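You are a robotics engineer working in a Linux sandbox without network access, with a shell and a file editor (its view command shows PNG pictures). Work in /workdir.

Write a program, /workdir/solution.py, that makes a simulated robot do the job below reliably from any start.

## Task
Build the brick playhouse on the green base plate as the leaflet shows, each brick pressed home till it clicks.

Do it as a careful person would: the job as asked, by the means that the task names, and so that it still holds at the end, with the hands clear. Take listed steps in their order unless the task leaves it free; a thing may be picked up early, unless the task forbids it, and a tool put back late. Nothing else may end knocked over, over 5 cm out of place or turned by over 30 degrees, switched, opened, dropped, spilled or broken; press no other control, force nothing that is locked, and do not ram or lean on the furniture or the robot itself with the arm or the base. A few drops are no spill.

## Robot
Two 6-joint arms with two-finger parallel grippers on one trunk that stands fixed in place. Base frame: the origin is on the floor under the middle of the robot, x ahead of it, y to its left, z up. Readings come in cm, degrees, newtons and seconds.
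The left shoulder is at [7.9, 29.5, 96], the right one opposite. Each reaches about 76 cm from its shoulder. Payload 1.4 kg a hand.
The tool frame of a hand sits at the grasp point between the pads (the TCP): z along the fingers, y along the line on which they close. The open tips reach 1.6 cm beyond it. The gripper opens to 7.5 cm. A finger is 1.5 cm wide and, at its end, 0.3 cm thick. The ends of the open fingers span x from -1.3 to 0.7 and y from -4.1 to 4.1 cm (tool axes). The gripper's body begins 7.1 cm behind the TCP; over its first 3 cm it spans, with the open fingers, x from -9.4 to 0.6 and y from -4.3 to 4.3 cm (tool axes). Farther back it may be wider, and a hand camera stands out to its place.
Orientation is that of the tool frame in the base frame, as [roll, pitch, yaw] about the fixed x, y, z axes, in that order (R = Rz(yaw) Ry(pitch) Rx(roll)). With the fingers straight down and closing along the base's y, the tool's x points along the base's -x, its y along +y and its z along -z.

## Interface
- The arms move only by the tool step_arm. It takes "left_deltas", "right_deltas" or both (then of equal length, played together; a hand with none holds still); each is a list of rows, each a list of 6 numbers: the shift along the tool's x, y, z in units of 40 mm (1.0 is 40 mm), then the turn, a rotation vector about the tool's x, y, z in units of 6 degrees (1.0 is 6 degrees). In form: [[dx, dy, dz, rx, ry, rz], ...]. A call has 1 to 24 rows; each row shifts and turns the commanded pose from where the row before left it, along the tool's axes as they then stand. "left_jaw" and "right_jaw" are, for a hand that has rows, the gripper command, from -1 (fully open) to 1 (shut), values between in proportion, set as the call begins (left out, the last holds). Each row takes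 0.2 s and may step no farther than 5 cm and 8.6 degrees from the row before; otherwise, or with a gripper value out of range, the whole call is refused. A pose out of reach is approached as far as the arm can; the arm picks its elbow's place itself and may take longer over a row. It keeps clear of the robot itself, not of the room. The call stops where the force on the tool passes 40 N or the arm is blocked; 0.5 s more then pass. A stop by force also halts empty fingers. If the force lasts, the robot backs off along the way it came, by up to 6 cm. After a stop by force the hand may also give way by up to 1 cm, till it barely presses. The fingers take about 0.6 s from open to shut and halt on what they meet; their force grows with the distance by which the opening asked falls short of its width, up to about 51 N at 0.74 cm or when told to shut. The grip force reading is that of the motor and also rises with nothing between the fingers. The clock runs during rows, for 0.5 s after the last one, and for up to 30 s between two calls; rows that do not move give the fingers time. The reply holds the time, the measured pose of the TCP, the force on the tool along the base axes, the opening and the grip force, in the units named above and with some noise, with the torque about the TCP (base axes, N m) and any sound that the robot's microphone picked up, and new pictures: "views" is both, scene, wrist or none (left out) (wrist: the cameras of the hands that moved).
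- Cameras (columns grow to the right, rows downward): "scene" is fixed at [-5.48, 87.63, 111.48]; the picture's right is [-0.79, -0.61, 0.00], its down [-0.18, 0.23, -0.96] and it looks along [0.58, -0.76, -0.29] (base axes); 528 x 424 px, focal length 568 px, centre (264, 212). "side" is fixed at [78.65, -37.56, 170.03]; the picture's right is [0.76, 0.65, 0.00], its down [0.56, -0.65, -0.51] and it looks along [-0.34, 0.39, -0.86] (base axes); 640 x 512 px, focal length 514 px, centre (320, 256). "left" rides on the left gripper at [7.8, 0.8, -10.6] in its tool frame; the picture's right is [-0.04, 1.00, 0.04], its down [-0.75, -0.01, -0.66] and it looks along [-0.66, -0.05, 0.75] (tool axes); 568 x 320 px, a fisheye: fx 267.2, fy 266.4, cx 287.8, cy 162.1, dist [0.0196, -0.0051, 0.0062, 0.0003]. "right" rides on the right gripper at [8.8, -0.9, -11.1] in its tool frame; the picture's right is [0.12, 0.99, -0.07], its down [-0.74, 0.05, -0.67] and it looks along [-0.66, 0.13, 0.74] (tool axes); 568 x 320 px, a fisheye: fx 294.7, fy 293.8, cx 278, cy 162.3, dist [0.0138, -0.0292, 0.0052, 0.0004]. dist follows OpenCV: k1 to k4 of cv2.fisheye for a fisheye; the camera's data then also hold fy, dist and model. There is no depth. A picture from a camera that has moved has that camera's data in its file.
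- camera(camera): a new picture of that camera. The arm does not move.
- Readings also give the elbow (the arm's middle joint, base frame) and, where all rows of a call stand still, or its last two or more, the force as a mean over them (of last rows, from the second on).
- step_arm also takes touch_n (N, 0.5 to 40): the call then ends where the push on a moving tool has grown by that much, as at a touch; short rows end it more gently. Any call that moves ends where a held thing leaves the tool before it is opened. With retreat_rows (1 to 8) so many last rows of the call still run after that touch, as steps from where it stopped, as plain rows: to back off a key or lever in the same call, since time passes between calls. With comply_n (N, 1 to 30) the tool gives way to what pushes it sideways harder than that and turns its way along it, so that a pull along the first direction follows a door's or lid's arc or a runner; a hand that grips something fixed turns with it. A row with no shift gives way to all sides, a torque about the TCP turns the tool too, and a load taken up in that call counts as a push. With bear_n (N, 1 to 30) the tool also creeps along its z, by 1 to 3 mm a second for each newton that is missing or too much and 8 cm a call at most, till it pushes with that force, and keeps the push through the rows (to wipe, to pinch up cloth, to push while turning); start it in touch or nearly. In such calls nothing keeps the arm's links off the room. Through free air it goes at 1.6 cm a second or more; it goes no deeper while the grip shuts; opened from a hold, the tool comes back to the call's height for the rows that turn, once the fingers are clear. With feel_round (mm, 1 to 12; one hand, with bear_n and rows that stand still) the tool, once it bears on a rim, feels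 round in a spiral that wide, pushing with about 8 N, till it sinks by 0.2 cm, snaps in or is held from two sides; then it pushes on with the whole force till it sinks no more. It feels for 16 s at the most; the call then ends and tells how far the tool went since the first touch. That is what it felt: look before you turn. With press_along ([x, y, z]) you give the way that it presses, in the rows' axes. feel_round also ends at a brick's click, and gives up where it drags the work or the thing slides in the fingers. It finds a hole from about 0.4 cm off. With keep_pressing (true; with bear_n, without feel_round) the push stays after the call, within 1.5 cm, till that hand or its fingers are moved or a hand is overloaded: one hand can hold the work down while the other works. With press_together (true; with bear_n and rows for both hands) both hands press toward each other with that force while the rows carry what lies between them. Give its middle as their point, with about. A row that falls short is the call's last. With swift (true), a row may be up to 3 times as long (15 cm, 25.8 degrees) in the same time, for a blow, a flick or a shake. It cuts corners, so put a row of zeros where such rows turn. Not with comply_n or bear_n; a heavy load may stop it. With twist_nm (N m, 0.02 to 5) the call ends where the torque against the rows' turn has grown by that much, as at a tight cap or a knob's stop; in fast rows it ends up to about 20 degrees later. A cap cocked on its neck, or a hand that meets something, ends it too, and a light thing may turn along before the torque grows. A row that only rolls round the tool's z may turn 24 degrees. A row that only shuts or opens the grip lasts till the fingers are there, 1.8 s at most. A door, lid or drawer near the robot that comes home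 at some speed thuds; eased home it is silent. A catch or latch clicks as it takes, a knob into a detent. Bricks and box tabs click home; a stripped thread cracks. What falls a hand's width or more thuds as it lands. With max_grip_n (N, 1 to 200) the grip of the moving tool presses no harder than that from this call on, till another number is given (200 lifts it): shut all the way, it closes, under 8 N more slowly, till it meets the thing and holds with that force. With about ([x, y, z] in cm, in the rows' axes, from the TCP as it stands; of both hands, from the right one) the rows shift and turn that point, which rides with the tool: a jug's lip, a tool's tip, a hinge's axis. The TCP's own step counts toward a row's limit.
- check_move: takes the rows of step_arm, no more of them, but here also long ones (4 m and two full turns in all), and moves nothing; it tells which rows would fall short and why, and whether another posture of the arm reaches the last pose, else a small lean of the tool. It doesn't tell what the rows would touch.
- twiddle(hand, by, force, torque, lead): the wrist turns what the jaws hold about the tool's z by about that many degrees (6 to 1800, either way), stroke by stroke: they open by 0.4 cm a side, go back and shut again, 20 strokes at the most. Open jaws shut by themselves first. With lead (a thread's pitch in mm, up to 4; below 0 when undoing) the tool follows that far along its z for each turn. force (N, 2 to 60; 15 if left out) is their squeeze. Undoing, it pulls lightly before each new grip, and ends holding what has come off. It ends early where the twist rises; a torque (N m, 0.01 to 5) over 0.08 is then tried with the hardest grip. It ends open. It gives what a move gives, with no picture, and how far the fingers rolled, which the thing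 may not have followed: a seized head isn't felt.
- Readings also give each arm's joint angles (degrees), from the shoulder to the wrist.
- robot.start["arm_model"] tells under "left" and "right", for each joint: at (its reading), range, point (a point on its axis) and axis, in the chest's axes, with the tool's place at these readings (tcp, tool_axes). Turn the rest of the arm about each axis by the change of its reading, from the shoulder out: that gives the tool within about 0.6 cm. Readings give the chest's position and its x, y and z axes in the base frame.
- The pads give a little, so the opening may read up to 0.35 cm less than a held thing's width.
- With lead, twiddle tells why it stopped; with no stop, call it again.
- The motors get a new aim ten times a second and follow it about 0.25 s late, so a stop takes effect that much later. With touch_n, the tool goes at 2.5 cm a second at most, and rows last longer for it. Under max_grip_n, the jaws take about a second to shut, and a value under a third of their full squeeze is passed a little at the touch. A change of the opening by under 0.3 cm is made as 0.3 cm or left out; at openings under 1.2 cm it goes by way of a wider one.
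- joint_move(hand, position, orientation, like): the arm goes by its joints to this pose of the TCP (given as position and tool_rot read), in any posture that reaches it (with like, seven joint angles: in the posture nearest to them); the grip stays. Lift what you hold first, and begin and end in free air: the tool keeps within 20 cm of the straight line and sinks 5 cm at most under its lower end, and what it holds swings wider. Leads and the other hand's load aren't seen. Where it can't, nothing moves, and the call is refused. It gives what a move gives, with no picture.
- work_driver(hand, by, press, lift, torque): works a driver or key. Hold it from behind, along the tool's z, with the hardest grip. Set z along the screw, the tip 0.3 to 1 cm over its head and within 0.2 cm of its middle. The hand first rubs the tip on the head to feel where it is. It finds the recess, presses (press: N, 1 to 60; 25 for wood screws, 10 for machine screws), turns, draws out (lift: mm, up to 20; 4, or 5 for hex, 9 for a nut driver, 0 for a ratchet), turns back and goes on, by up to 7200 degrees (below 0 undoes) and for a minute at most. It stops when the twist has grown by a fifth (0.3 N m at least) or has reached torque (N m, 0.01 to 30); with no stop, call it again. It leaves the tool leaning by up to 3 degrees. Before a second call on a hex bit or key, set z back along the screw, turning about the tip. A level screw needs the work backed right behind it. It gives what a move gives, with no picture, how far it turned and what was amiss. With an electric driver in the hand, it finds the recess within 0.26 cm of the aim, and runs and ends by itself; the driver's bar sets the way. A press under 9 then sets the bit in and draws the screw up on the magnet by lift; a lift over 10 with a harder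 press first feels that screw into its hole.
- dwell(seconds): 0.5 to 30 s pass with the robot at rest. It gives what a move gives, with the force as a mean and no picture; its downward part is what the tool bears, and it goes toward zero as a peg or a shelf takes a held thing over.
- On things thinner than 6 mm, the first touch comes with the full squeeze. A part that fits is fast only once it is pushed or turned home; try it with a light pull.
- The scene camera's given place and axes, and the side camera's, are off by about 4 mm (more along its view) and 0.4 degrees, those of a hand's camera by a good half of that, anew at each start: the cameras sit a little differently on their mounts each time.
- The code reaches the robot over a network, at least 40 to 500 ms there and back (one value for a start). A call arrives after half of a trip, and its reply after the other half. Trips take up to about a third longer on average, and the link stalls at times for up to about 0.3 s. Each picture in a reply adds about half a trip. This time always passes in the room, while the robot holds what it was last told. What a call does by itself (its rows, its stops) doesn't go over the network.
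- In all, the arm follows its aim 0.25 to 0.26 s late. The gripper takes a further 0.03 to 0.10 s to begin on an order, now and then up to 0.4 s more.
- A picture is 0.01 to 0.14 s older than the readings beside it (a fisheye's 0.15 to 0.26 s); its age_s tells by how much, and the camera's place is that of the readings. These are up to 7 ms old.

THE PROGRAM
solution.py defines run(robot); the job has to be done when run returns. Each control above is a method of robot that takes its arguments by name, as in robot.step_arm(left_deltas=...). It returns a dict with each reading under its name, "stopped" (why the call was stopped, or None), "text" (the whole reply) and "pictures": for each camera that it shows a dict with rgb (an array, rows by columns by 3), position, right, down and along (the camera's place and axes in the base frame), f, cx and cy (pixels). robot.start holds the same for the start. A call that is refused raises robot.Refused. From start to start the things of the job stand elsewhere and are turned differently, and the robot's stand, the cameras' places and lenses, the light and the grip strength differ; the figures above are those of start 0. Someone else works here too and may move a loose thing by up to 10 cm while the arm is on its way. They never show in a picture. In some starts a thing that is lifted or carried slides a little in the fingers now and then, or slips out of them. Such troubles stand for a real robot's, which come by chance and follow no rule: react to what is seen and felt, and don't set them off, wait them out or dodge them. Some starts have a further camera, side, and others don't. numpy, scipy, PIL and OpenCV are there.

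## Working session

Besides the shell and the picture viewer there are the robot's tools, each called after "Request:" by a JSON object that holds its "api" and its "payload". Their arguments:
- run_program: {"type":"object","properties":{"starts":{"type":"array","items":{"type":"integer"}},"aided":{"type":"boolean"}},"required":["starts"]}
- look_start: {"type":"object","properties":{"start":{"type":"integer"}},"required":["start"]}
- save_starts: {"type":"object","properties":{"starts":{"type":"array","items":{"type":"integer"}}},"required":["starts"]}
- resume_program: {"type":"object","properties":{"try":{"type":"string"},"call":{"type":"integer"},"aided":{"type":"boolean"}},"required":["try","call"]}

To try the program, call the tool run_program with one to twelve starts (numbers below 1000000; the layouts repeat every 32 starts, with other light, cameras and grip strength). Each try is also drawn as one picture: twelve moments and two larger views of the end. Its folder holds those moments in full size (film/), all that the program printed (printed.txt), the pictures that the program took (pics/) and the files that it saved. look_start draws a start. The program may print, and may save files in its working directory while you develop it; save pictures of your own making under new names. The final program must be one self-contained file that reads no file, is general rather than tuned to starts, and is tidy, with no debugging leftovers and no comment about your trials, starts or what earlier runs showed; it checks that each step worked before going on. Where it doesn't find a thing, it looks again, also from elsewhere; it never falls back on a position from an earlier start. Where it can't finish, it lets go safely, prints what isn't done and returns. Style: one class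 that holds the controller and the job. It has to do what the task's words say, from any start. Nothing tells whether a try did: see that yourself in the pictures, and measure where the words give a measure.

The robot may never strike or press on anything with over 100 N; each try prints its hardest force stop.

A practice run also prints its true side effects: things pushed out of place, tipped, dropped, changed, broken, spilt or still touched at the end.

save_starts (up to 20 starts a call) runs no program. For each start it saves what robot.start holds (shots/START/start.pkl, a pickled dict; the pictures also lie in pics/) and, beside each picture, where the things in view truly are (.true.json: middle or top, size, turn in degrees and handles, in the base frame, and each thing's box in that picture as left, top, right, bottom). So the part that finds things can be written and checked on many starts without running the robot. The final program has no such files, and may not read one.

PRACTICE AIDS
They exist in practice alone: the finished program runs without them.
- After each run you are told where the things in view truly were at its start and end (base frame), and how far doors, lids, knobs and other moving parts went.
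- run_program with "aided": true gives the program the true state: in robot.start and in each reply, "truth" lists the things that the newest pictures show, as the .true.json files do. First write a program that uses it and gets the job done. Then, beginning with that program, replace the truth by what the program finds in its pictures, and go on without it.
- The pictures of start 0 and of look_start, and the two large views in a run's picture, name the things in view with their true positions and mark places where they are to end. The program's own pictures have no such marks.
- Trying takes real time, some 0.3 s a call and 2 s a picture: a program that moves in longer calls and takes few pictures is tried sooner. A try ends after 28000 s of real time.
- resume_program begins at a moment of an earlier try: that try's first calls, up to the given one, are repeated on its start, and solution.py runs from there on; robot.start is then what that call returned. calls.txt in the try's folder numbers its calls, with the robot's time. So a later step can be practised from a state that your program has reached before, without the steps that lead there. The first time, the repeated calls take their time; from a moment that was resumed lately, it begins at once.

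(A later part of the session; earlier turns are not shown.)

```bash
cd /workdir/dev; cat src/b_parts.py; cat src/n_hands.py
```

```text
# ---------------------------------------------------------------- shapes

def solid(points):
    """The convex body round some points."""
    hull = ConvexHull(points)
    corners = hull.points[hull.vertices]
    middle = (corners.min(axis=0) + corners.max(axis=0)) / 2
    return Record(corners=corners, planes=np.unique(hull.equations.round(5), axis=0),
                  middle=middle, radius=norm(corners - middle).max())


def outside(body, points):
    """How far points are from a convex body, at the least; below zero they are in it."""
    flat = points.reshape(-1, 3).T
    return (body.planes[:, :3] @ flat + body.planes[:, 3:]).max(axis=0).reshape(points.shape[:-1])


def behind(body, points, eye, margin):
    """Which points a convex body, grown by a margin, hides from the eye."""
    normals, offsets = body.planes[:, :3], body.planes[:, 3:] - margin
    start, end = normals @ points.T + offsets, normals @ eye[:, None] + offsets
    crossing = start / (start - end + 1e-12)
    enters = np.where(start > end, crossing, 0).max(axis=0)
    leaves = np.where(start > end, 1, crossing).min(axis=0)
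    return enters < leaves


def edge_samples(corners, spacing):
    """Rows of (point, direction, normal, normal) along the edges of a convex body."""
    hull, rows = ConvexHull(corners), []
    for face, neighbours in enumerate(hull.neighbors):
        for corner, other in enumerate(neighbours):
            first, second = hull.equations[[face, other], :3]
            if face < other and first @ second < 0.9999:
                a, b = corners[np.delete(hull.simplices[face], corner)]
                count = max(2, round(norm(b - a) / spacing))
                rows += [(a + (b - a) * n / count, unit(b - a), first, second) for n in range(1, count)]
    return np.array(rows)


def ring(radius, height, count):
    angles = np.arange(count) * 2 * np.pi / count
    return np.stack([radius * np.cos(angles), radius * np.sin(angles), np.full(count, height)], axis=1)


# Cuts across a finger, in the tool frame: z, least x, greatest x, thickness.
FINGER_CUTS = np.array([(1.6, -0.55, 0.6, 0.2), (-0.6, -2.65, 0.6, 0.55), (-2.6, -4.55, 0.6, 1.4),
                        (-3.4, -5.3, 0.6, 1.95), (-5.3, -10.3, 0.6, 3.2), (-7.1, -10.3, 0.6, 3.2)])
PALM = grid((-9.6, 0.8), (-6, 6), (-7.0, -10.5))
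WRIST = np.vstack([grid((-8.4, -0.4), (-4, 4), (-14, -19, -24, -28)),
                   grid((6.5, 10.8), (-2.6, 2.6), (-10.4, -14))])


BEAM = solid(grid((-20, 16.2), (-43.3, 43.3), (80, 85)))    # what the arms stand on


def finger_shapes(gap):
    """The corners of the convex pieces that make up both fingers."""
    cuts = [grid((low, high), (gap / 2, gap / 2 + thick), [z]) for z, low, high, thick in FINGER_CUTS]
    return [np.vstack(pair) * (1, side, 1) for pair in zip(cuts, cuts[1:]) for side in (1, -1)]


@functools.lru_cache
def hand_points(gap, coarse=1):
    """Points all over the hand, closest together at the fingertips."""
    points = []
    for z in (1.6, 1.2, 0.7, 0.1, -0.6, -1.5, -2.6, -3.8, -5.3)[::coarse]:
        low, high, thick = (np.interp(-z, -FINGER_CUTS[:, 0], FINGER_CUTS[:, n]) for n in (1, 2, 3))
        across = np.linspace(low, high, 2 + int((high - low) / (0.85 - 0.15 * z) / coarse))
        points.append(grid(across, (gap / 2, gap / 2 + thick, -gap / 2, -gap / 2 - thick), [z]))
    return np.vstack(points + [grid(np.linspace(-9.6, 0.8, 5), (-6, -2, 2, 6), [-7.0]), PALM, WRIST])


# ---------------------------------------------------------------- the bricks and the leaflet's house

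PITCH, BRICK, FLAT = 1.6, 1.92, 0.64
STUD_HEIGHT, STUD_RADIUS, LEAD_IN = 0.42, 0.46, 0.33
MAT_THICKNESS, LEAFLET_LEAN = 0.9, 30


def make_kind(name, colour, columns, rows, height, shape='box'):
    """A sort of part. Its origin is the middle of its underside; a slope falls towards -x."""
    size = np.array([columns * PITCH, rows * PITCH, height])
    half_x, half_y = size[:2] / 2 - 0.01
    corners = grid((-half_x, half_x), (-half_y, half_y), (0, height))
    studs = grid((np.arange(columns) - (columns - 1) / 2) * PITCH,
                 (np.arange(rows) - (rows - 1) / 2) * PITCH, [height + STUD_HEIGHT])
    symmetry = 4 if columns == rows else 2
    downs = [-Z, Z] + ([] if height == FLAT else [Y] if symmetry == 4 else [Y, X])
    if shape == 'tile':
        studs = studs[:0]
    elif shape == 'round':
        corners = np.vstack([ring(half_x, 0, 32), ring(half_x, height, 32)])
    elif shape == 'slope':
        profile = (-half_x, 0), (half_x, 0), (half_x, height), (0, height), (-half_x, FLAT)
        corners = np.array([(x, y, z) for x, z in profile for y in (-half_y, half_y)])
        studs, symmetry, downs = studs[studs[:, 0] > 0], 1, [-Z, Y, -Y, X, unit(Z - X)]
    stud_shapes = studs[:, None] + np.vstack([ring(STUD_RADIUS, z, 8) for z in (0, -STUD_HEIGHT)])
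    body = solid(corners)
    stud_tops = (studs[:, None] + grid((-0.4, 0.4), (-0.4, 0.4), [0])).reshape(-1, 3)
    return Record(name=name, colour=colour, shape=shape, size=size, symmetry=symmetry, downs=downs,
                  studs=studs, stud_shapes=stud_shapes, body=body, hull=solid(np.vstack([corners, stud_tops])),
                  edges=edge_samples(corners, 0.2 + 0.03 * body.radius))


def resting(kind, down):
    """The pose of a part that lies on z = 0, its middle over the origin, on the side that faces down."""
    axis = np.cross(down, -Z)
    pose = turn(unit(axis) if axis.any() else X, np.degrees(np.arccos(-down[2]))) @ shift(-kind.body.middle)
    return up(-apply(pose, kind.hull.corners)[:, 2].min()) @ pose


def middle_of(part):
    return apply(part.pose, part.kind.body.middle[None])[0]


PLATE = make_kind('green base plate', 'green', 10, 8, FLAT)
YELLOW_2X3 = make_kind('yellow 2x3 brick', 'yellow', 2, 3, BRICK)
YELLOW_1X2 = make_kind('yellow 1x2 brick', 'yellow', 2, 1, BRICK)
YELLOW_1X6 = make_kind('yellow 1x6 brick', 'yellow', 6, 1, BRICK)
BLUE_1X2 = make_kind('blue 1x2 brick', 'blue', 2, 1, BRICK)
TILE = make_kind('grey tile', 'grey', 2, 2, FLAT, 'tile')
ROUND = make_kind('red round brick', 'red', 2, 2, BRICK, 'round')
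WINDOW = make_kind('white window', 'grey', 2, 1, 2 * BRICK, 'window')
CEILING = make_kind('white 3x6 plate', 'grey', 6, 3, FLAT)
SLOPE = make_kind('orange slope', 'orange', 2, 3, BRICK, 'slope')
CHIMNEY = make_kind('dark grey 2x2 brick', 'grey', 2, 2, BRICK)
KINDS = [YELLOW_2X3, YELLOW_1X2, YELLOW_1X6, BLUE_1X2, TILE, ROUND, WINDOW, CEILING, SLOPE, CHIMNEY]


def seat(step, kind, column, row, level, yaw=0):
    """A part's place on the plate, by its first column and row and its height in flat plates."""
    corner = np.array([column, row]) * PITCH - PLATE.size[:2] / 2
    return Record(step=step, kind=kind,
                  pose=shift(*(corner + kind.size[:2] / 2), FLAT * (1 + level)) @ turn(Z, yaw))


def touching(one, other):
    """Whether the parts in two seats touch."""
    apart = (one.pose - other.pose)[:3, 3] + (one.kind.size - other.kind.size) * Z / 2
    return (np.abs(apart) < (one.kind.size + other.kind.size) / 2 + 0.1).all()


HOUSE = [
    seat(2, YELLOW_1X2, 3, 6, 0), seat(2, YELLOW_2X3, 1, 4, 0), seat(2, YELLOW_2X3, 5, 4, 0),
    seat(3, TILE, 3, 1, 0), seat(3, BLUE_1X2, 1, 1, 0), seat(3, BLUE_1X2, 5, 1, 0),
    seat(4, ROUND, 8, 1, 0), seat(4, YELLOW_1X6, 1, 6, 3),
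    seat(5, YELLOW_1X6, 1, 6, 6), seat(5, WINDOW, 1, 4, 3), seat(5, WINDOW, 5, 4, 3),
    seat(6, CEILING, 1, 4, 9),
    seat(7, YELLOW_2X3, 3, 4, 10), seat(7, SLOPE, 1, 4, 10), seat(7, SLOPE, 5, 4, 10, 180),
    seat(8, SLOPE, 2, 4, 13), seat(8, SLOPE, 4, 4, 13, 180),
    seat(9, CHIMNEY, 3, 5, 16),
]

    # ------------------------------------------------------------ picking up and putting down

    def see_again(self, part, hand):
        """The part as a new picture shows it."""
        view, point = self.picture(hand), middle_of(part)
        part.detail = 0
        self.scan(view)
        self.loose = [other for other in self.loose if other is not part]
        near = [other for other in self.loose if other.kind is part.kind and norm(middle_of(other) - point) < 3]
        if not near:
            self.miss(point)
            raise RuntimeError(f'the {part.kind.name} is not where it was')
        return min(near, key=lambda other: norm(middle_of(other) - point))

    def hover(self, hand, pose, part, gap):
        """Goes to a pose over a part, or as far from it as the hand's camera needs to show all of the part."""
        back, higher, pitches = grid(sorted(range(-6, 9), key=abs), (0, 2, 4, 6), (0, 10, 20)).T
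        poses = (shift(np.outer(back, unit(pose[:3, 0] * (1, 1, 0)))) @ up(higher + 0.2 * np.abs(back))
                 @ pose @ turn(Y, pitches))
        cameras, points = poses @ self.mount[hand], apply(part.pose, part.kind.edges[:, 0])
        seen = apply(inv(cameras), points)
        costs = np.hypot(back, 1.5 * higher) / 100 + pitches / 120
        costs += np.maximum((-seen[..., 1] / seen[..., 2]).max(axis=1) - 0.48, 0)
        costs += [behind(BEAM, points, eye, 0.2).mean() for eye in cameras[:, :3, 3]]
        room = self.clearance(apply(poses, hand_points(round(gap), 2))).min(axis=1)
        costs += 2 * ((self.costs(hand, poses) >= NEVER) | (room < np.clip(room[0], 0.6, 1.2)))
        self.travel(hand, poses[costs.argmin()], gap)

    def grasp(self, part, onward):
        """Hovers over a part, looks, and takes it once the picture agrees with the plan."""
        grip = None
        for looks in range(5):
            grip, last = self.best_grip(part, onward, grip), grip
            if grip.cost > NEVER / 2:
                raise RuntimeError(f'there is no way to grip the {part.kind.name}')
            hand, gap = grip.hand, opening(grip.span, np.clip(0.3 + grip.room, 0.7, 1.8))
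            top = apply(part.pose, part.kind.hull.corners)[:, 2].max() - apply(grip.pose, FINGER_RIM)[:, 2].min()
            over, above = (shift(way_out(grip.pose) * (top + more)) @ grip.pose for more in (2.2, 0.6))
            self.attempt = grip
            if last and last.hand == hand and alike(last.pose, grip.pose):
                break
            self.hover(hand, over, part, gap)
            part = self.see_again(part, hand)
        else:
            raise RuntimeError(f'the pictures of the {part.kind.name} do not agree')
        self.follow(hand, [over, above], stride=1.2, gap=gap)
        if grip.span == PINCH:
            self.reach_between_studs(hand, grip.pose)
        else:
            self.settle(hand, above, 0.1, 0.4)
            self.lower(hand, part, grip.pose)
        self.play(hand, [], gap=shutting(grip.width), pause=3)
        if not grip.width - 0.58 < self.gap(hand) < grip.span + 0.3:
            self.let_go(hand, gap)
            raise RuntimeError(f'the fingers did not close on the {part.kind.name} as they should')
        self.loose = [other for other in self.loose if other is not part]
        self.held = Record(hand=hand, kind=part.kind, width=grip.width, doubt=0.15, score=0.8,
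                           square=grip.span == grip.width and self.gap(hand) < grip.width,
                           pose=between_pads(part.kind, inv(self.tool(hand)) @ part.pose))

    def lift(self):
        self.rise(self.held.hand, 3)
        self.check_grip(self.picture(self.held.hand))

    def leading(self, hand, goal):
        """The aim for a short move to a goal: it keeps the lead that the present aim has on the reading."""
        wanted = reading_for(hand, goal, self.errors[hand])
        joints = joints_for(hand, np.array([self.aim[hand], wanted, self.reading(hand)]))
        return true_pose(hand, tool_pose(hand, joints[0] + joints[1] - joints[2]), self.errors[hand])

    def lower(self, hand, part, goal):
        """Brings the open fingers down round a part; where height matters, they first feel for the ground.

        To close on a brick's studs and hollow underside, they have to stay on the ground.
        """
        corners = apply(part.pose, part.kind.body.corners)[:, 2]
        spare = apply(goal @ up(self.longer.get(hand, 0)), FINGER_RIM)[:, 2].min() - np.sort(corners)[:4].mean()
        if not askew(part) and (spare < 0.3 or spare < 0.9 and part.level and hand not in self.longer):
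            self.push(hand, up(-spare - 0.4) @ goal, TIP * Z, -3.5 * Z, stride=0.8, pause=1)
            early = self.tool(hand)[2, 3] - goal[2, 3] + spare
            if -0.9 < early < 0.55:
                goal = up(early) @ goal
                self.longer[hand] = self.longer.get(hand, 0) + early
            if spare < 0.3 and abs(goal[:3, 1] @ part.pose[:3, 2]) > 0.7:
                self.settle(hand, up(-spare - 0.1) @ goal, 0.3, 0.3)
                return
            self.follow(hand, [goal], stride=1)
        else:
            self.follow(hand, [self.leading(hand, goal)], stride=0.8)
        self.settle(hand, goal, 0.25, 0.08 if spare < 0.3 else 0.2)

    def reach_between_studs(self, hand, goal):
        self.settle(hand, up(0.9) @ goal, 0.07, 0.25)
        self.push(hand, self.leading(hand, goal), TIP * Z, np.outer((0, -3), Z), stride=0.4)

    def rise(self, hand, height, **options):
        tool = self.tool(hand)
        goal = reading_for(hand, shift(height * way_out(tool)) @ tool, self.errors[hand])
        self.follow(hand, [true_pose(hand, raised(hand, goal, 0, 0), self.errors[hand])], stride=1.2, **options)

    def let_go(self, hand, gap):
        """Opens the shut fingers to the gap and lifts them.

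        Fingertips that open against studs would take those along, so then they rise gripping neither way.
        """
        width = self.held.width if self.held else self.gap(hand) + 0.1
        for tries, slack_gap in enumerate(width + np.array([0.035, 0, 0.07, -0.03, 0.1] * 2)):
            self.play(hand, [], gap=gap, pause=2)
            if self.gap(hand) > gap - (0.09 if gap < width + 0.3 else 0.15):
                self.held = None
                return self.rise(hand, 4.5)
            self.play(hand, [], gap=width - 1.2, pause=1)
            self.play(hand, [], gap=slack_gap, pause=2)
            if not tries:
                self.rise(hand, 0.8)
            gap = width + 0.5
        raise LookupError('the fingertips are caught between the studs')

    def check_grip(self, view):
        """Sees how the held part now sits between the fingers."""
        held = self.held
        if self.gap(held.hand) < held.width - 0.9:
            raise RuntimeError(f'the {held.kind.name} has slipped out')
        found = fit_held(view, held, self.palette[held.hand], standing(view.pose @ view.plate, self.built))
        if found.score > 0.45:
            held.pose, held.doubt = found.pose, 0.08
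        held.score = max(found.score, 0.75)

    def held_grip(self):
        return (inv(self.held.pose) @ up(self.longer.get(self.held.hand, 0)))[None]

    def best_stop(self, place, plate):
        """The best place to put the held part down on its way to a seat, and what it costs from here on.

        An outlook leaves out what stands round a stop; where that spoils its best ones, a new one is made without them.
        """
        held = self.held
        for _ in range(5):
            outlook, cramped, best = self.outlook(place, plate), [], None
            tips, tipping = set_down(held.kind, outlook.rests, self.held_grip() @ up(-0.4))
            stops = outlook.spots @ outlook.rests
            poses = stops @ tips[:, 0] @ self.held_grip()
            costs = self.costs(held.hand, poses) + tipping[:, 0]
            hoped, ground = costs + outlook.from_stop, Record(pose=up(-0.4) @ self.mat.pose, half=self.mat.half)
            for index in zip(*np.unravel_index(np.argsort(hoped, axis=None)[:30], hoped.shape)):
                if best and hoped[index] > best.cost - 0.3:
                    break
                stop = Record(kind=held.kind, pose=stops[index], level=True, score=0.8, detail=9, tip=tips[index[1], 0])
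                room = elbow_room(ground, self.house() + self.loose, poses[index][None], np.array([held.width + 1]))
                stop.cost = costs[index] + tightness(room[0]) + REGRIP
                if stop.cost < NEVER:
                    stop.cost += min(self.best_grip(stop, outlook.onward).cost, DEAD_END)
                cramped += [outlook.spots[index[0], 0]] * int(stop.cost > hoped[index] + REGRIP)
                best = stop if not best or stop.cost < best.cost else best
            self.cramped += cramped
            if not cramped or best.cost < hoped.min() + REGRIP / 2:
                break
        return best

    def put_down(self, stop):
        """Sets the held part on the mat, by touch, and lets go."""
        held, pose = self.held, stop.pose @ stop.tip
        self.attempt = Record(hand=held.hand, pose=pose @ inv(held.pose))
        self.travel(held.hand, up(3) @ self.attempt.pose)
        view = self.picture(held.hand)
        self.check_grip(view)
        self.scan(view)
        if part_clearance(self.loose + self.house(), apply(pose, held.kind.edges[:, 0])).min() < 0:
            raise RuntimeError(f'something lies where the {held.kind.name} was to be put')
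        self.push(held.hand, up(-0.3) @ pose @ inv(held.pose), TIP * Z, -2.5 * Z, stride=0.7, pause=1)
        height = (self.tool(held.hand) @ held.pose - pose)[2, 3]
        self.follow(held.hand, [up(0.1) @ self.tool(held.hand)])
        self.loose.append(stop)
        if height > 1.1:
            stop.score = 0.5                             # it stands for whatever lies there
            raise RuntimeError(f'the {held.kind.name} has come down on something')
        self.let_go(held.hand, opening(held.width))

    def move_aside(self, part, site):
        """Puts a loose brick on a free place from which it can later be brought to the plate at its site."""
        place = next(place for place in HOUSE[::-1] if place.kind is part.kind)
        self.grasp(part, self.outlook(place, site, part).by_stop)
        self.lift()
        self.put_by(site)

    def put_by(self, site):
        place = next(place for place in HOUSE[::-1] if place.kind is self.held.kind)
        self.put_down(self.best_stop(place, site))
```

```bash
cd /workdir/dev; cat src/g_grips.py; cat src/m_plan.py; cat ../runs/042_start362/printed.txt | head -40; cat wrap.py; cat resume.txt
```

```text
# ---------------------------------------------------------------- grips

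NEVER, DEAD_END, SLIDE, REGRIP = 1000.0, 100.0, 7.0, 3.0     # what plans cost, on the scale of hand_costs
PINCH = 3 * PITCH + 2 * STUD_RADIUS                          # the width of a line of four studs
FINGER_RIM = np.array([(x, 0, z) for z, *ends, _ in FINGER_CUTS[[0, 3]] for x in ends])
HAND_CORNERS = np.vstack([FINGER_RIM, grid((-10.3, 0.6), (-5.5, 5.5), [-5.3]), PALM, WRIST[-8:]])


def tool_axes(closing, pointing):
    pose = np.eye(4)
    pose[:3, :3] = np.transpose([np.cross(closing, pointing), closing, pointing])
    return pose


def pinches_of(kind):
    """Tool poses, in the frame of a part that is too long for the fingers, that pinch a line of four of its studs."""
    poses = []
    for closing, pitch, stud in itertools.product((X, Y, -X, -Y), range(-30, 31, 10), kind.studs):
        middle, length = stud - STUD_HEIGHT * Z + np.abs(closing) * PITCH / 2, abs(kind.size @ closing)
        if length > FULL_GAP and round(abs(middle @ closing) / PITCH) in (0, round(length / PITCH / 2) - 3):
            pose = tool_axes(closing, -Z) @ turn(Y, pitch) @ up(-TIP)
            lowest = apply(pose, FINGER_RIM)[:, 2].min()
            poses.append(shift(middle - lowest * Z + max(pitch / 40, -0.3) * np.cross(Z, closing)) @ pose)
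    return np.array(poses)


def grips_of(kind):
    """The ways to hold a part: tool poses in its frame, the widths held, and what speaks against each."""
    found = [(pose, PINCH, 6) for pose in pinches_of(kind)]
    for closing in (X, Y, Z):
        on_studs, by_lip = closing[2] == 1, closing[0] == 1 and kind.shape == 'slope'
        size = kind.size * (1, 1, FLAT / BRICK if by_lip else 1)
        width = size @ closing + on_studs * STUD_HEIGHT
        if width > 6 or on_studs and size[2] == FLAT:
            continue
        middle = kind.studs[len(kind.studs) // 2] * (1, 1, 0.5) if on_studs else size * Z / 2
        for angle, flip in itertools.product(np.arange(0, 360, 11.25), (1, -1)):
            pointing = turn(closing, angle)[:3, :3] @ np.roll(closing, 1)
            pose = tool_axes(flip * closing, pointing) @ up(-TIP)
            deep = (np.abs(pointing) - 0.001 * size).argmax()
            down = np.eye(3)[deep] * np.sign(pointing[deep])
            aside = np.cross(down, closing)
            spare = 0.06 if on_studs else 0.17 if size[deep] < 1 else 0.42 * size[deep]
            depth = min(size[deep] / 2 - spare - (apply(pose, FINGER_RIM[:2]) @ down).max(), 0.7)
            depth *= np.abs(pointing[deep]) > 0.72 or size[deep] < 1
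            depth -= (middle - size * Z / 2) @ down
            end = np.abs(aside) @ size / 2 - 0.9
            others = np.unique((kind.studs - middle) @ aside) if on_studs else (end, -end)
            variants = [(0, 0, 0)] + [(0, -0.35, 1.5)] * bool(0.4 < spare < 1)
            variants += [(along, 0, 1.5) for along in others if abs(along) > 0.5]
            found += [(shift(middle + along * aside + (depth + deeper) * down) @ pose, width,
                       cost + 3 * (on_studs or by_lip) + 1.5 * closing[1] * (kind is WINDOW))
                      for along, deeper, cost in variants]
    poses, widths, costs = map(np.array, zip(*found))
    return Record(poses=poses, widths=widths, costs=costs)


GRIPS = {kind.name: grips_of(kind) for kind in KINDS}


def fit_to_press(kind, grips):
    """Which grips hold a part near its middle, from above, with the fingertips short of its underside."""
    rim, any_way = apply(grips, FINGER_RIM), kind is not SLOPE and kind.size[0] < FULL_GAP
    return ((rim[..., 2].min(axis=-1) > -0.03) & (norm(rim[..., :2, :2].mean(axis=-2)) < 0.55 + 0.1 * kind.body.radius)
            & (lean(grips) > 144) & (any_way | (np.abs(grips[..., 1, 1]) > 0.9)))


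def set_down(kind, rests, grips):
    """For each rest and grip: how the part is tipped as it is let go, to keep the hand off the ground, and the cost.

    It is tipped only so far that it still falls onto its rest.
    """
    angles = np.array([0, 11.5, -11.5, 56, -56])
    tipped, further = (rests[:, None, None] @ turn(grips[:, None, :3, 1], angles + more * np.sign(angles))
                       for more in (0, 7))
    heights = np.array([apply(poses, kind.body.corners)[..., 2] for poses in (tipped, further)])
    falls_back = np.diff(heights.mean(axis=-1) - heights.min(axis=-1), axis=0)[0] >= 0
    tipped = up(-heights[0].min(axis=-1)) @ tipped
    clear = apply(tipped @ grips[:, None], HAND_CORNERS)[..., 2].min(axis=-1) > 0.05
    costs = np.where(clear & falls_back, (angles / 11) ** 2, NEVER)
    rest, grip = np.indices(costs.shape[:2])
    return inv(rests[:, None]) @ tipped[rest, grip, costs.argmin(axis=-1)], costs.min(axis=-1)


def hand_costs(hand, errors, mat, poses):
    """What speaks against each tool pose: a slant, a joint near its end, the leaflet close by."""
    slant = 180 - lean(poses)
    costs = np.full(slant.shape, NEVER)
    usable = (slant < 58) & (norm(poses[..., :3, 3] - 24 * poses[..., :3, 2] - SHOULDER[hand]) < 60)
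    if usable.any():
        readings = reading_for(hand, poses[usable], errors, 1)
        spare = slack(hand, readings)
        room = np.minimum(off_leaflet(mat, apply(poses[usable], HAND_CORNERS)) - 0.3,
                          off_trunk(apply(readings, HAND_CORNERS))).min(axis=1)
        costs[usable] = ((slant[usable] / 28) ** 2 + np.maximum(1 - spare / 18, 0) ** 2 + np.exp(-room)
                         + 1.5 * np.maximum(1 - spare / 7, 0) + NEVER * ((spare < 0) | (room < 0.1)))
    return np.minimum(costs, NEVER)


def flat_view(poses, allowed=0.35):
    """What speaks against tool poses that have the hand's camera low over the ground."""
    return 12 * np.maximum(-poses[..., 2, 0] - allowed, 0)


def ground_under(mat, part):
    """The mat, moved up or down so that the part, as it was seen, rests on it or on the table."""
    lowest = apply(part.pose, part.kind.hull.corners)[:, 2].min() - mat.pose[2, 3]
    on_table = off_mat(mat, middle_of(part)) > (-1 if askew(part) else 0.5)
    return Record(pose=up(min(lowest + on_table * MAT_THICKNESS, 1)) @ mat.pose, half=mat.half)


def askew(part):
    return np.abs(part.pose[2, :3]).max() < np.cos(np.radians(5))


def elbow_room(ground, parts, poses, widths):
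    """How far the hand, a little open, keeps from the parts at each pose; below zero if it meets anything."""
    room = np.empty(len(poses))
    for width in set(widths):
        points = apply(poses[widths == width], hand_points(round(width + 0.6, 1)))
        above = room_clearance(ground, points)
        above = np.minimum(above[:, :16].min(axis=1) * 10 + 1, above[:, 16:].min(axis=1) * 3)
        room[widths == width] = np.minimum(part_clearance(parts, points).min(axis=1), above)
    return room


def tightness(room):
    return np.where(room < 0, NEVER, 4 * np.exp(-np.abs(room) / 0.35))


def opening(width, more=1.6):
    """The gap of fingers that are open round something; in a pinch they have to fit between the studs."""
    return min(width + (0.36 if width == PINCH else more), FULL_GAP)


def shutting(width):
    """The gap asked for in a grip; fingers that missed a pinch and shut all the way could jam between the studs."""
    return width - 1.2 if width == PINCH else 0


def way_out(pose):
    """The way up that slides the fingers along what lies between them."""
    return unit(Z - pose[2, 1] * pose[:3, 1])

    # ------------------------------------------------------------ planning

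    def costs(self, hand, poses):
        """What speaks against each pose of a hand; also, that something has gone wrong there before."""
        failures = sum(alike(attempt.pose, poses) for attempt in self.failed if attempt.hand == hand)
        return hand_costs(hand, self.errors[hand], self.mat, poses) + REGRIP * failures

    def seat_costs(self, hand, place, plate, grips, widths):
        """For each grip, the cost of pressing the part home with it, and the way round that goes with that."""
        turns = turn(Z, np.arange(0, 360, 360 / place.kind.symmetry))
        poses = (plate @ place.pose @ turns)[:, None] @ grips
        costs = (self.costs(hand, poses) + self.costs(hand, up(3) @ poses)) + NEVER * ~fit_to_press(place.kind, grips)
        costs += ((180 - lean(grips)) / 24) ** 4 + flat_view(grips, 0.15) * (1 + (place.kind is TILE))
        usable = costs < NEVER
        beside = [p for p in self.built if p.pose[2, 3] + p.kind.size[2] > place.pose[2, 3] + 0.1]
        room = elbow_room(self.mat, standing(plate, beside)[1:] + self.loose, poses[usable],
                          np.broadcast_to(widths, usable.shape)[usable])
        costs[usable] += tightness(room)
        return costs.min(axis=0), turns[costs.argmin(axis=0)]

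    def free_spots(self, corners, leaving):
        """Poses on the mat where a part with these corners lies clear: some handy for either arm, some for both."""
        depth, width = self.mat.half - 2
        spots = apply(self.mat.pose, grid(np.arange(-depth, depth, 1.5), np.arange(-width, width, 1.5), [0]))
        left, right = (np.abs(norm((spots - SHOULDER[hand])[:, :2]) - 36) for hand in SIDE)
        parts = [part for part in self.house() + self.loose + self.vanished if part is not leaving]
        foot = grid(*(np.linspace(-half, half, int(half) + 3) for half in np.abs(corners).max(axis=0)[:2]), [0.5])
        found = []
        for yaw in range(0, 180, 20):
            points, chosen = spots[:, None] + apply(turn(Z, yaw), foot), []
            room = np.min([part_clearance(parts, points, 6), part_clearance(self.keep_free, points, 7.5) - 1.5,
                           -3 * off_mat(self.mat, points)], axis=(0, 2))
            cramped = sum(norm(spots - pose[:3, 3]) < 2.5
                          for pose in self.cramped if round(heading(pose[:3, 0])) % 180 == yaw)
            for away in (left, right, np.maximum(left, right)) * 3:
                cost = (away / 10) ** 2 + 6 * np.exp(-room / 1.5) + 20 * cramped + NEVER * (room < 0.9)
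                cost += 3 * sum(norm(spots - spot) < 4 for spot in chosen)
                if cost.min() < NEVER:
                    chosen.append(spots[cost.argmin()])
            found += [shift(spot) @ turn(Z, yaw + more) for spot in chosen for more in (0, 180)]
        if not found:
            raise RuntimeError('there is no free place on the mat')
        return np.array(found)

    def outlook(self, place, plate, part=None):
        """What is still to be paid on the way to a seat: from each grip, and from each place to put the part by."""
        kind, grips = place.kind, GRIPS[place.kind.name]
        upright = lean((part or self.carried()[0]).pose) < 45
        downs = [-Z] if upright else [-Z] + [side * down for down in (X, Y) for side in (1, -1)
                                             if kind.shape != 'slope' or side * down[0] >= 0]
        rests = np.array([resting(kind, down) for down in downs])
        tips, tipping = set_down(kind, rests, grips.poses)
        rest, grip = np.nonzero(tipping < NEVER)
        spots = self.free_spots(np.vstack(apply(rests, kind.body.corners)), part)[:, None]
        putting, taking, direct = {}, {}, {}
        for hand in SIDE:
            costs = np.full((len(spots), *tipping.shape), NEVER)
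            costs[:, rest, grip] = self.costs(hand, spots @ (rests[rest] @ tips[rest, grip] @ grips.poses[grip]))
            putting[hand] = costs + tipping
            taking[hand] = costs + NEVER * tipping + grips.costs + flat_view(rests[:, None] @ grips.poses)
            direct[hand] = self.seat_costs(hand, place, plate, grips.poses, grips.widths)[0]
        onward = direct
        for _ in range(5):
            from_stop = REGRIP + np.min([taking[hand] + onward[hand] for hand in SIDE], axis=(0, 3), initial=DEAD_END)
            by_stop = {hand: (putting[hand] + from_stop[..., None]).min(axis=(0, 1)) for hand in SIDE}
            onward = {hand: np.minimum(direct[hand], by_stop[hand]) for hand in SIDE}
        return Record(onward=onward, by_stop=by_stop, spots=spots, rests=rests, from_stop=from_stop)

    def best_grip(self, part, onward=None, last=None):
        """The best way to pick a part up, given what each grip costs from there on; last is kept if nearly as good.

        Where no grip is in reach, the fingers may come at another slant, or at a skew and turn the part as they close.
        """
        grips, options = GRIPS[part.kind.name], []
        others = [other for other in self.house() + self.loose if other is not part]
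        tips = apply(part.pose @ grips.poses, TIP * Z[None])[:, 0]
        for skew, pitch, hand in itertools.product((0, 20, -20, 40, -40), (0, 5.6), SIDE):
            if options and hand == 'left' and min(option.cost for option in options) < DEAD_END / 3 + (skew / 8) ** 2:
                break
            pitched = part.pose @ grips.poses @ up(TIP) @ turn(Y, pitch) @ up(-TIP)
            poses = shift(tips) @ turn(Z, skew) @ shift(-tips) @ pitched
            spans = (grips.widths + 2 * abs(np.sin(np.radians(skew)))) / np.cos(np.radians(skew))
            costs = np.maximum(self.costs(hand, poses), self.costs(hand, up(3) @ poses)) + grips.costs + (skew / 8) ** 2
            costs += NEVER * ((grips.widths == PINCH) & (skew != 0))
            costs += flat_view(poses) * (1 if part.level else 3) + (onward[hand] if onward else 0)
            room, usable = np.zeros(len(costs)), costs < NEVER
            room[usable] = elbow_room(ground_under(self.mat, part), others, poses[usable], spans[usable])
            costs += tightness(room) - (alike(last.pose, poses) if last and last.hand == hand else 0)
            index = costs.argmin()
            options.append(Record(hand=hand, cost=costs[index], width=grips.widths[index], span=spans[index],
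                                  room=room[index], pose=poses[index] @ up(-self.longer.get(hand, 0))))
        return min(options, key=lambda option: option.cost)
built 11
"""dev wrapper: logs every picture and call"""
import sys,pickle,time,os,traceback,copy
import numpy as np, cv2
cv2.setNumThreads(1)
np.set_printoptions(precision=2, suppress=True, linewidth=190)
def slim(parts): return [dict({k:v for k,v in vars(p).items() if k!='kind'},kind=p.kind.name) for p in parts]
T0=time.time(); MAXT=9
def make(sol):
    class Dev(sol.Builder):
        n=0; pics=0
        def play(s,hand,aims,**k):
            r=super().play(hand,aims,**k)
            with open('calls.pkl','ab') as f: pickle.dump(dict(n=s.robot.n,hand=hand,aim=s.aim[hand],aims=np.array(aims),reading=s.reading(hand),ok=r,k=k,reply={a:b for a,b in s.reply.items() if a not in('pictures','truth')}),f)
            if s.reply.get('heard'): s.P('     heard',s.reply['heard'])
            if not r: print('   !! stopped',s.reply['stopped'],sol.re.findall('.*out of reach.*',s.reply['text']) if not s.reply['stopped'] else '')
            return r
        def camera_reading(s,h): return super().camera_reading(h) if h in s.reply.get('pictures',{}) else np.eye(4)
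        def state(s): return dict(errors=s.errors,plate=s.plate,mat=s.mat,built=len(s.built+s.unpressed),loose=slim(s.loose),held=s.held and slim([s.held])[0],mount=s.mount,palette=s.palette,aim=s.aim,parked=s.parked)
        def picture(s,hand,*a,**k):
            st=copy.deepcopy(s.state())
            v=super().picture(hand,*a,**k)
            with open('views.pkl','ab') as f: pickle.dump(dict(i=s.pics,call=s.robot.n,hand=hand,reply=s.reply,before=st,plate=s.plate,errors=s.errors,studs=v.plate_studs),f)
            v.i=s.pics; s.pics+=1
            return v
        def P(s,*a): print('[%d|%d]'%(s.robot.n,s.pics),*a,flush=True)
        def tr(s,kind,p):
            from dbg import NAMES
            T=[t for t in s.reply.get('truth',[]) if NAMES[t['name']].name==kind.name and np.linalg.norm(np.array(t['centre'])-p)<3]
            return T[0] if T else None
        def grasp(s,part,onward):
            s.P('pick',part.kind.name,sol.middle_of(part),'lean %d sc %.2f'%(sol.lean(part.pose),part.score)); super().grasp(part,onward)
        def lower(s,hand,part,goal):
            super().lower(hand,part,goal); s.P('  grip',hand,'sc %.2f slant %d'%(part.score,180-sol.lean(goal)),'miss',(s.tool(hand)-goal)[:3,3],{k:round(float(v),2) for k,v in s.longer.items()})
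        def let_go(s,*a):
            n=s.robot.n; super().let_go(*a)
            if s.robot.n-n>2: s.P('  WEDGED',s.robot.n-n)
        def check_grip(s,view):
            p=s.held.pose; super().check_grip(view); d=sol.step_of(sol.inv(sol.shift(p[:3,3]))@s.held.pose@sol.inv(p)@sol.shift(p[:3,3]))
            s.P('  held sc %.2f'%s.held.score,d,'gap',s.gap(s.held.hand))
        def sight_seat(s,sp,**k):
            g=super().sight_seat(sp,**k); h=s.held.hand; T=s.tool(h); ax=sol.unit(T[:3,1]*(1,1,0))
            s.P('  seat',g.miss,'aside',np.array([np.cross(ax,-sol.Z),ax])@g.aside,'rot',sol.step_of(sol.inv(g.goal)@T)[3:].round(1),'Fz',s.reply[h+'_wrist_force'][2]); return g
        def put_down(s,stop): s.P('  put down',stop.pose[:3,3],'lean %d tip %d'%(sol.lean(stop.pose),sol.norm(sol.step_of(stop.tip)[3:]))); s.vanished and s.P('  vanished',[(p.kind.name,sol.middle_of(p).round()) for p in s.vanished]); super().put_down(stop)
        def approach(s,place,w): s.save(); return super().approach(place,w)
        def land(s,*a): r=super().land(*a); s.P('  engaged',r,s.sounds[s.landing.sounds:],'slant %d'%(180-sol.lean(s.tool(s.held.hand)))); return r
        def off_seat(s,*a): r=super().off_seat(*a); s.P('  off %.2f'%r[1],r[0] and (r[0].pose-a[0].pose@a[0].plate@a[1].pose)[:3,3],s.attempt.hand,'slant %d'%(180-sol.lean(s.attempt.pose))); return r
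        def press_home(s,place):
            r=super().press_home(place)
            if r: s.P('  due %d HOME'%s.clicks_due(),s.sounds[s.landing.sounds:],s.landing.presses)
            return r
        def sticks(s): r=super().sticks(); s.P('  STICKS',r); return r
        def press_again(s,places):
            n=[[p is q for q in sol.HOUSE].index(True) for p in places[:1]]; r=super().press_again(places)
            if not r: s.P('  AGAIN',n[0],'due',s.clicks_due())
            return r
        def persist(s,name,step,*a):
            if step==s.press_again: return super().persist(name,step,*a)
            s.P('===',len(s.built),a[0].kind.name if a else name,'t',s.reply['time'],'cpu %d'%time.process_time(),'min %.1f'%((time.time()-T0)/60)); s.troubles=0
            s.save()
            try: super().persist(name,step,*a)
            except LookupError: traceback.print_exc(file=open('tb.txt','w')); raise
        def recover(s):
            s.troubles+=1
            if s.troubles>MAXT or os.path.exists('/workdir/dev/STOP'): raise KeyboardInterrupt
            super().recover()
        def choose_site(s):
            p=super().choose_site(); s.P('site',s.plate[:2,3],'%d ->'%sol.heading(s.plate[:3,0]),p[:2,3],'%d'%sol.heading(p[:3,0]),s.site_costs(np.array([s.plate,s.plate@sol.turn(sol.Z,180),p])),s.slides_to(p[None])[1].sum()); return p
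        def slide_plate(s,way): super().slide_plate(way); s.P('slid',s.plate[:2,3],'%d'%sol.heading(s.plate[:3,0]))
        def dump(s): return {k:v for k,v in vars(s).items() if k not in('robot','reply','yaws','loose','built','held','keep_free','unpressed','vanished')}|dict(loose=slim(s.loose),built=len(s.built),held=s.held and slim([s.held])[0])
        def save(s): pickle.dump(s.dump(),open('state%d.pkl'%s.robot.n,'wb'))
        def restore(s,f):
            d=pickle.load(open(f,'rb')); BY={k.name:k for k in sol.KINDS}; vars(s).update(d)
            if 'landing' not in d: s.sounds=['click']*d['built']
            for p in s.palette.values(): p.yellow=getattr(p,'yellow',.07)
            s.loose=[sol.Record(**dict(p,kind=BY[p['kind']])) for p in d['loose']]; s.built=sol.HOUSE[:d['built']]; s.held=d.get('held') and sol.Record(**dict(d['held'],kind=BY[d['held']['kind']])); s.robot.n=int(f.split('state')[-1][:-4])
        def survey(s):
            super().survey(); import collections
            c=collections.Counter(p.kind.name for p in s.loose); c.subtract(s.needed())
            s.P('survey',{k:v for k,v in c.items() if v},np.sort([p.score for p in s.loose])[:4],'mat',s.mat.half); pickle.dump(s.state(),open('state.pkl','wb')); return True
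    return Dev
class Count:
    def __init__(s,robot): s.r=robot; s.n=0; s.start=robot.start; s.Refused=robot.Refused
    def __getattr__(s,name):
        def f(**k):
            s.n+=1; return getattr(s.r,name)(**k)
        return f
def main(sol,robot,job=None):
    out=sys.stdout; sys.stdout=open('log.txt','w',buffering=1)
    b=make(sol)(Count(robot))
    try:
        if robot.start['time']>0:
            line=min((l.split() for l in open('/workdir/dev/resume.txt')),key=lambda l:sum(np.linalg.norm(pickle.load(open(l[0],'rb'))['aim'][h][:3,3]-robot.start[h+'_position']) for h in sol.SIDE))+[99]; b.restore(line[0])
        if job: job(b)
        elif robot.start['time']>0:
            if not b.built and b.site is None: b.persist('step 1',b.set_plate)
            for place in sol.HOUSE[len(b.built):len(b.built)+int(line[1])]: b.add_brick(place)
            b.withdraw()
        else: b.build()
    except BaseException: traceback.print_exc(file=open('tb.txt','w')); print('EXC',repr(sys.exc_info()[1]))
    b.P('END built',len(b.built),'t',b.reply['time'],'cpu %d'%time.process_time(),'MB',__import__('resource').getrusage(0).ru_maxrss//1000)
    sys.stdout=out; print('built',len(b.built))
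/workdir/runs/039_start360/state586.pkl 1
/workdir/runs/039_start370/state43.pkl 0
```

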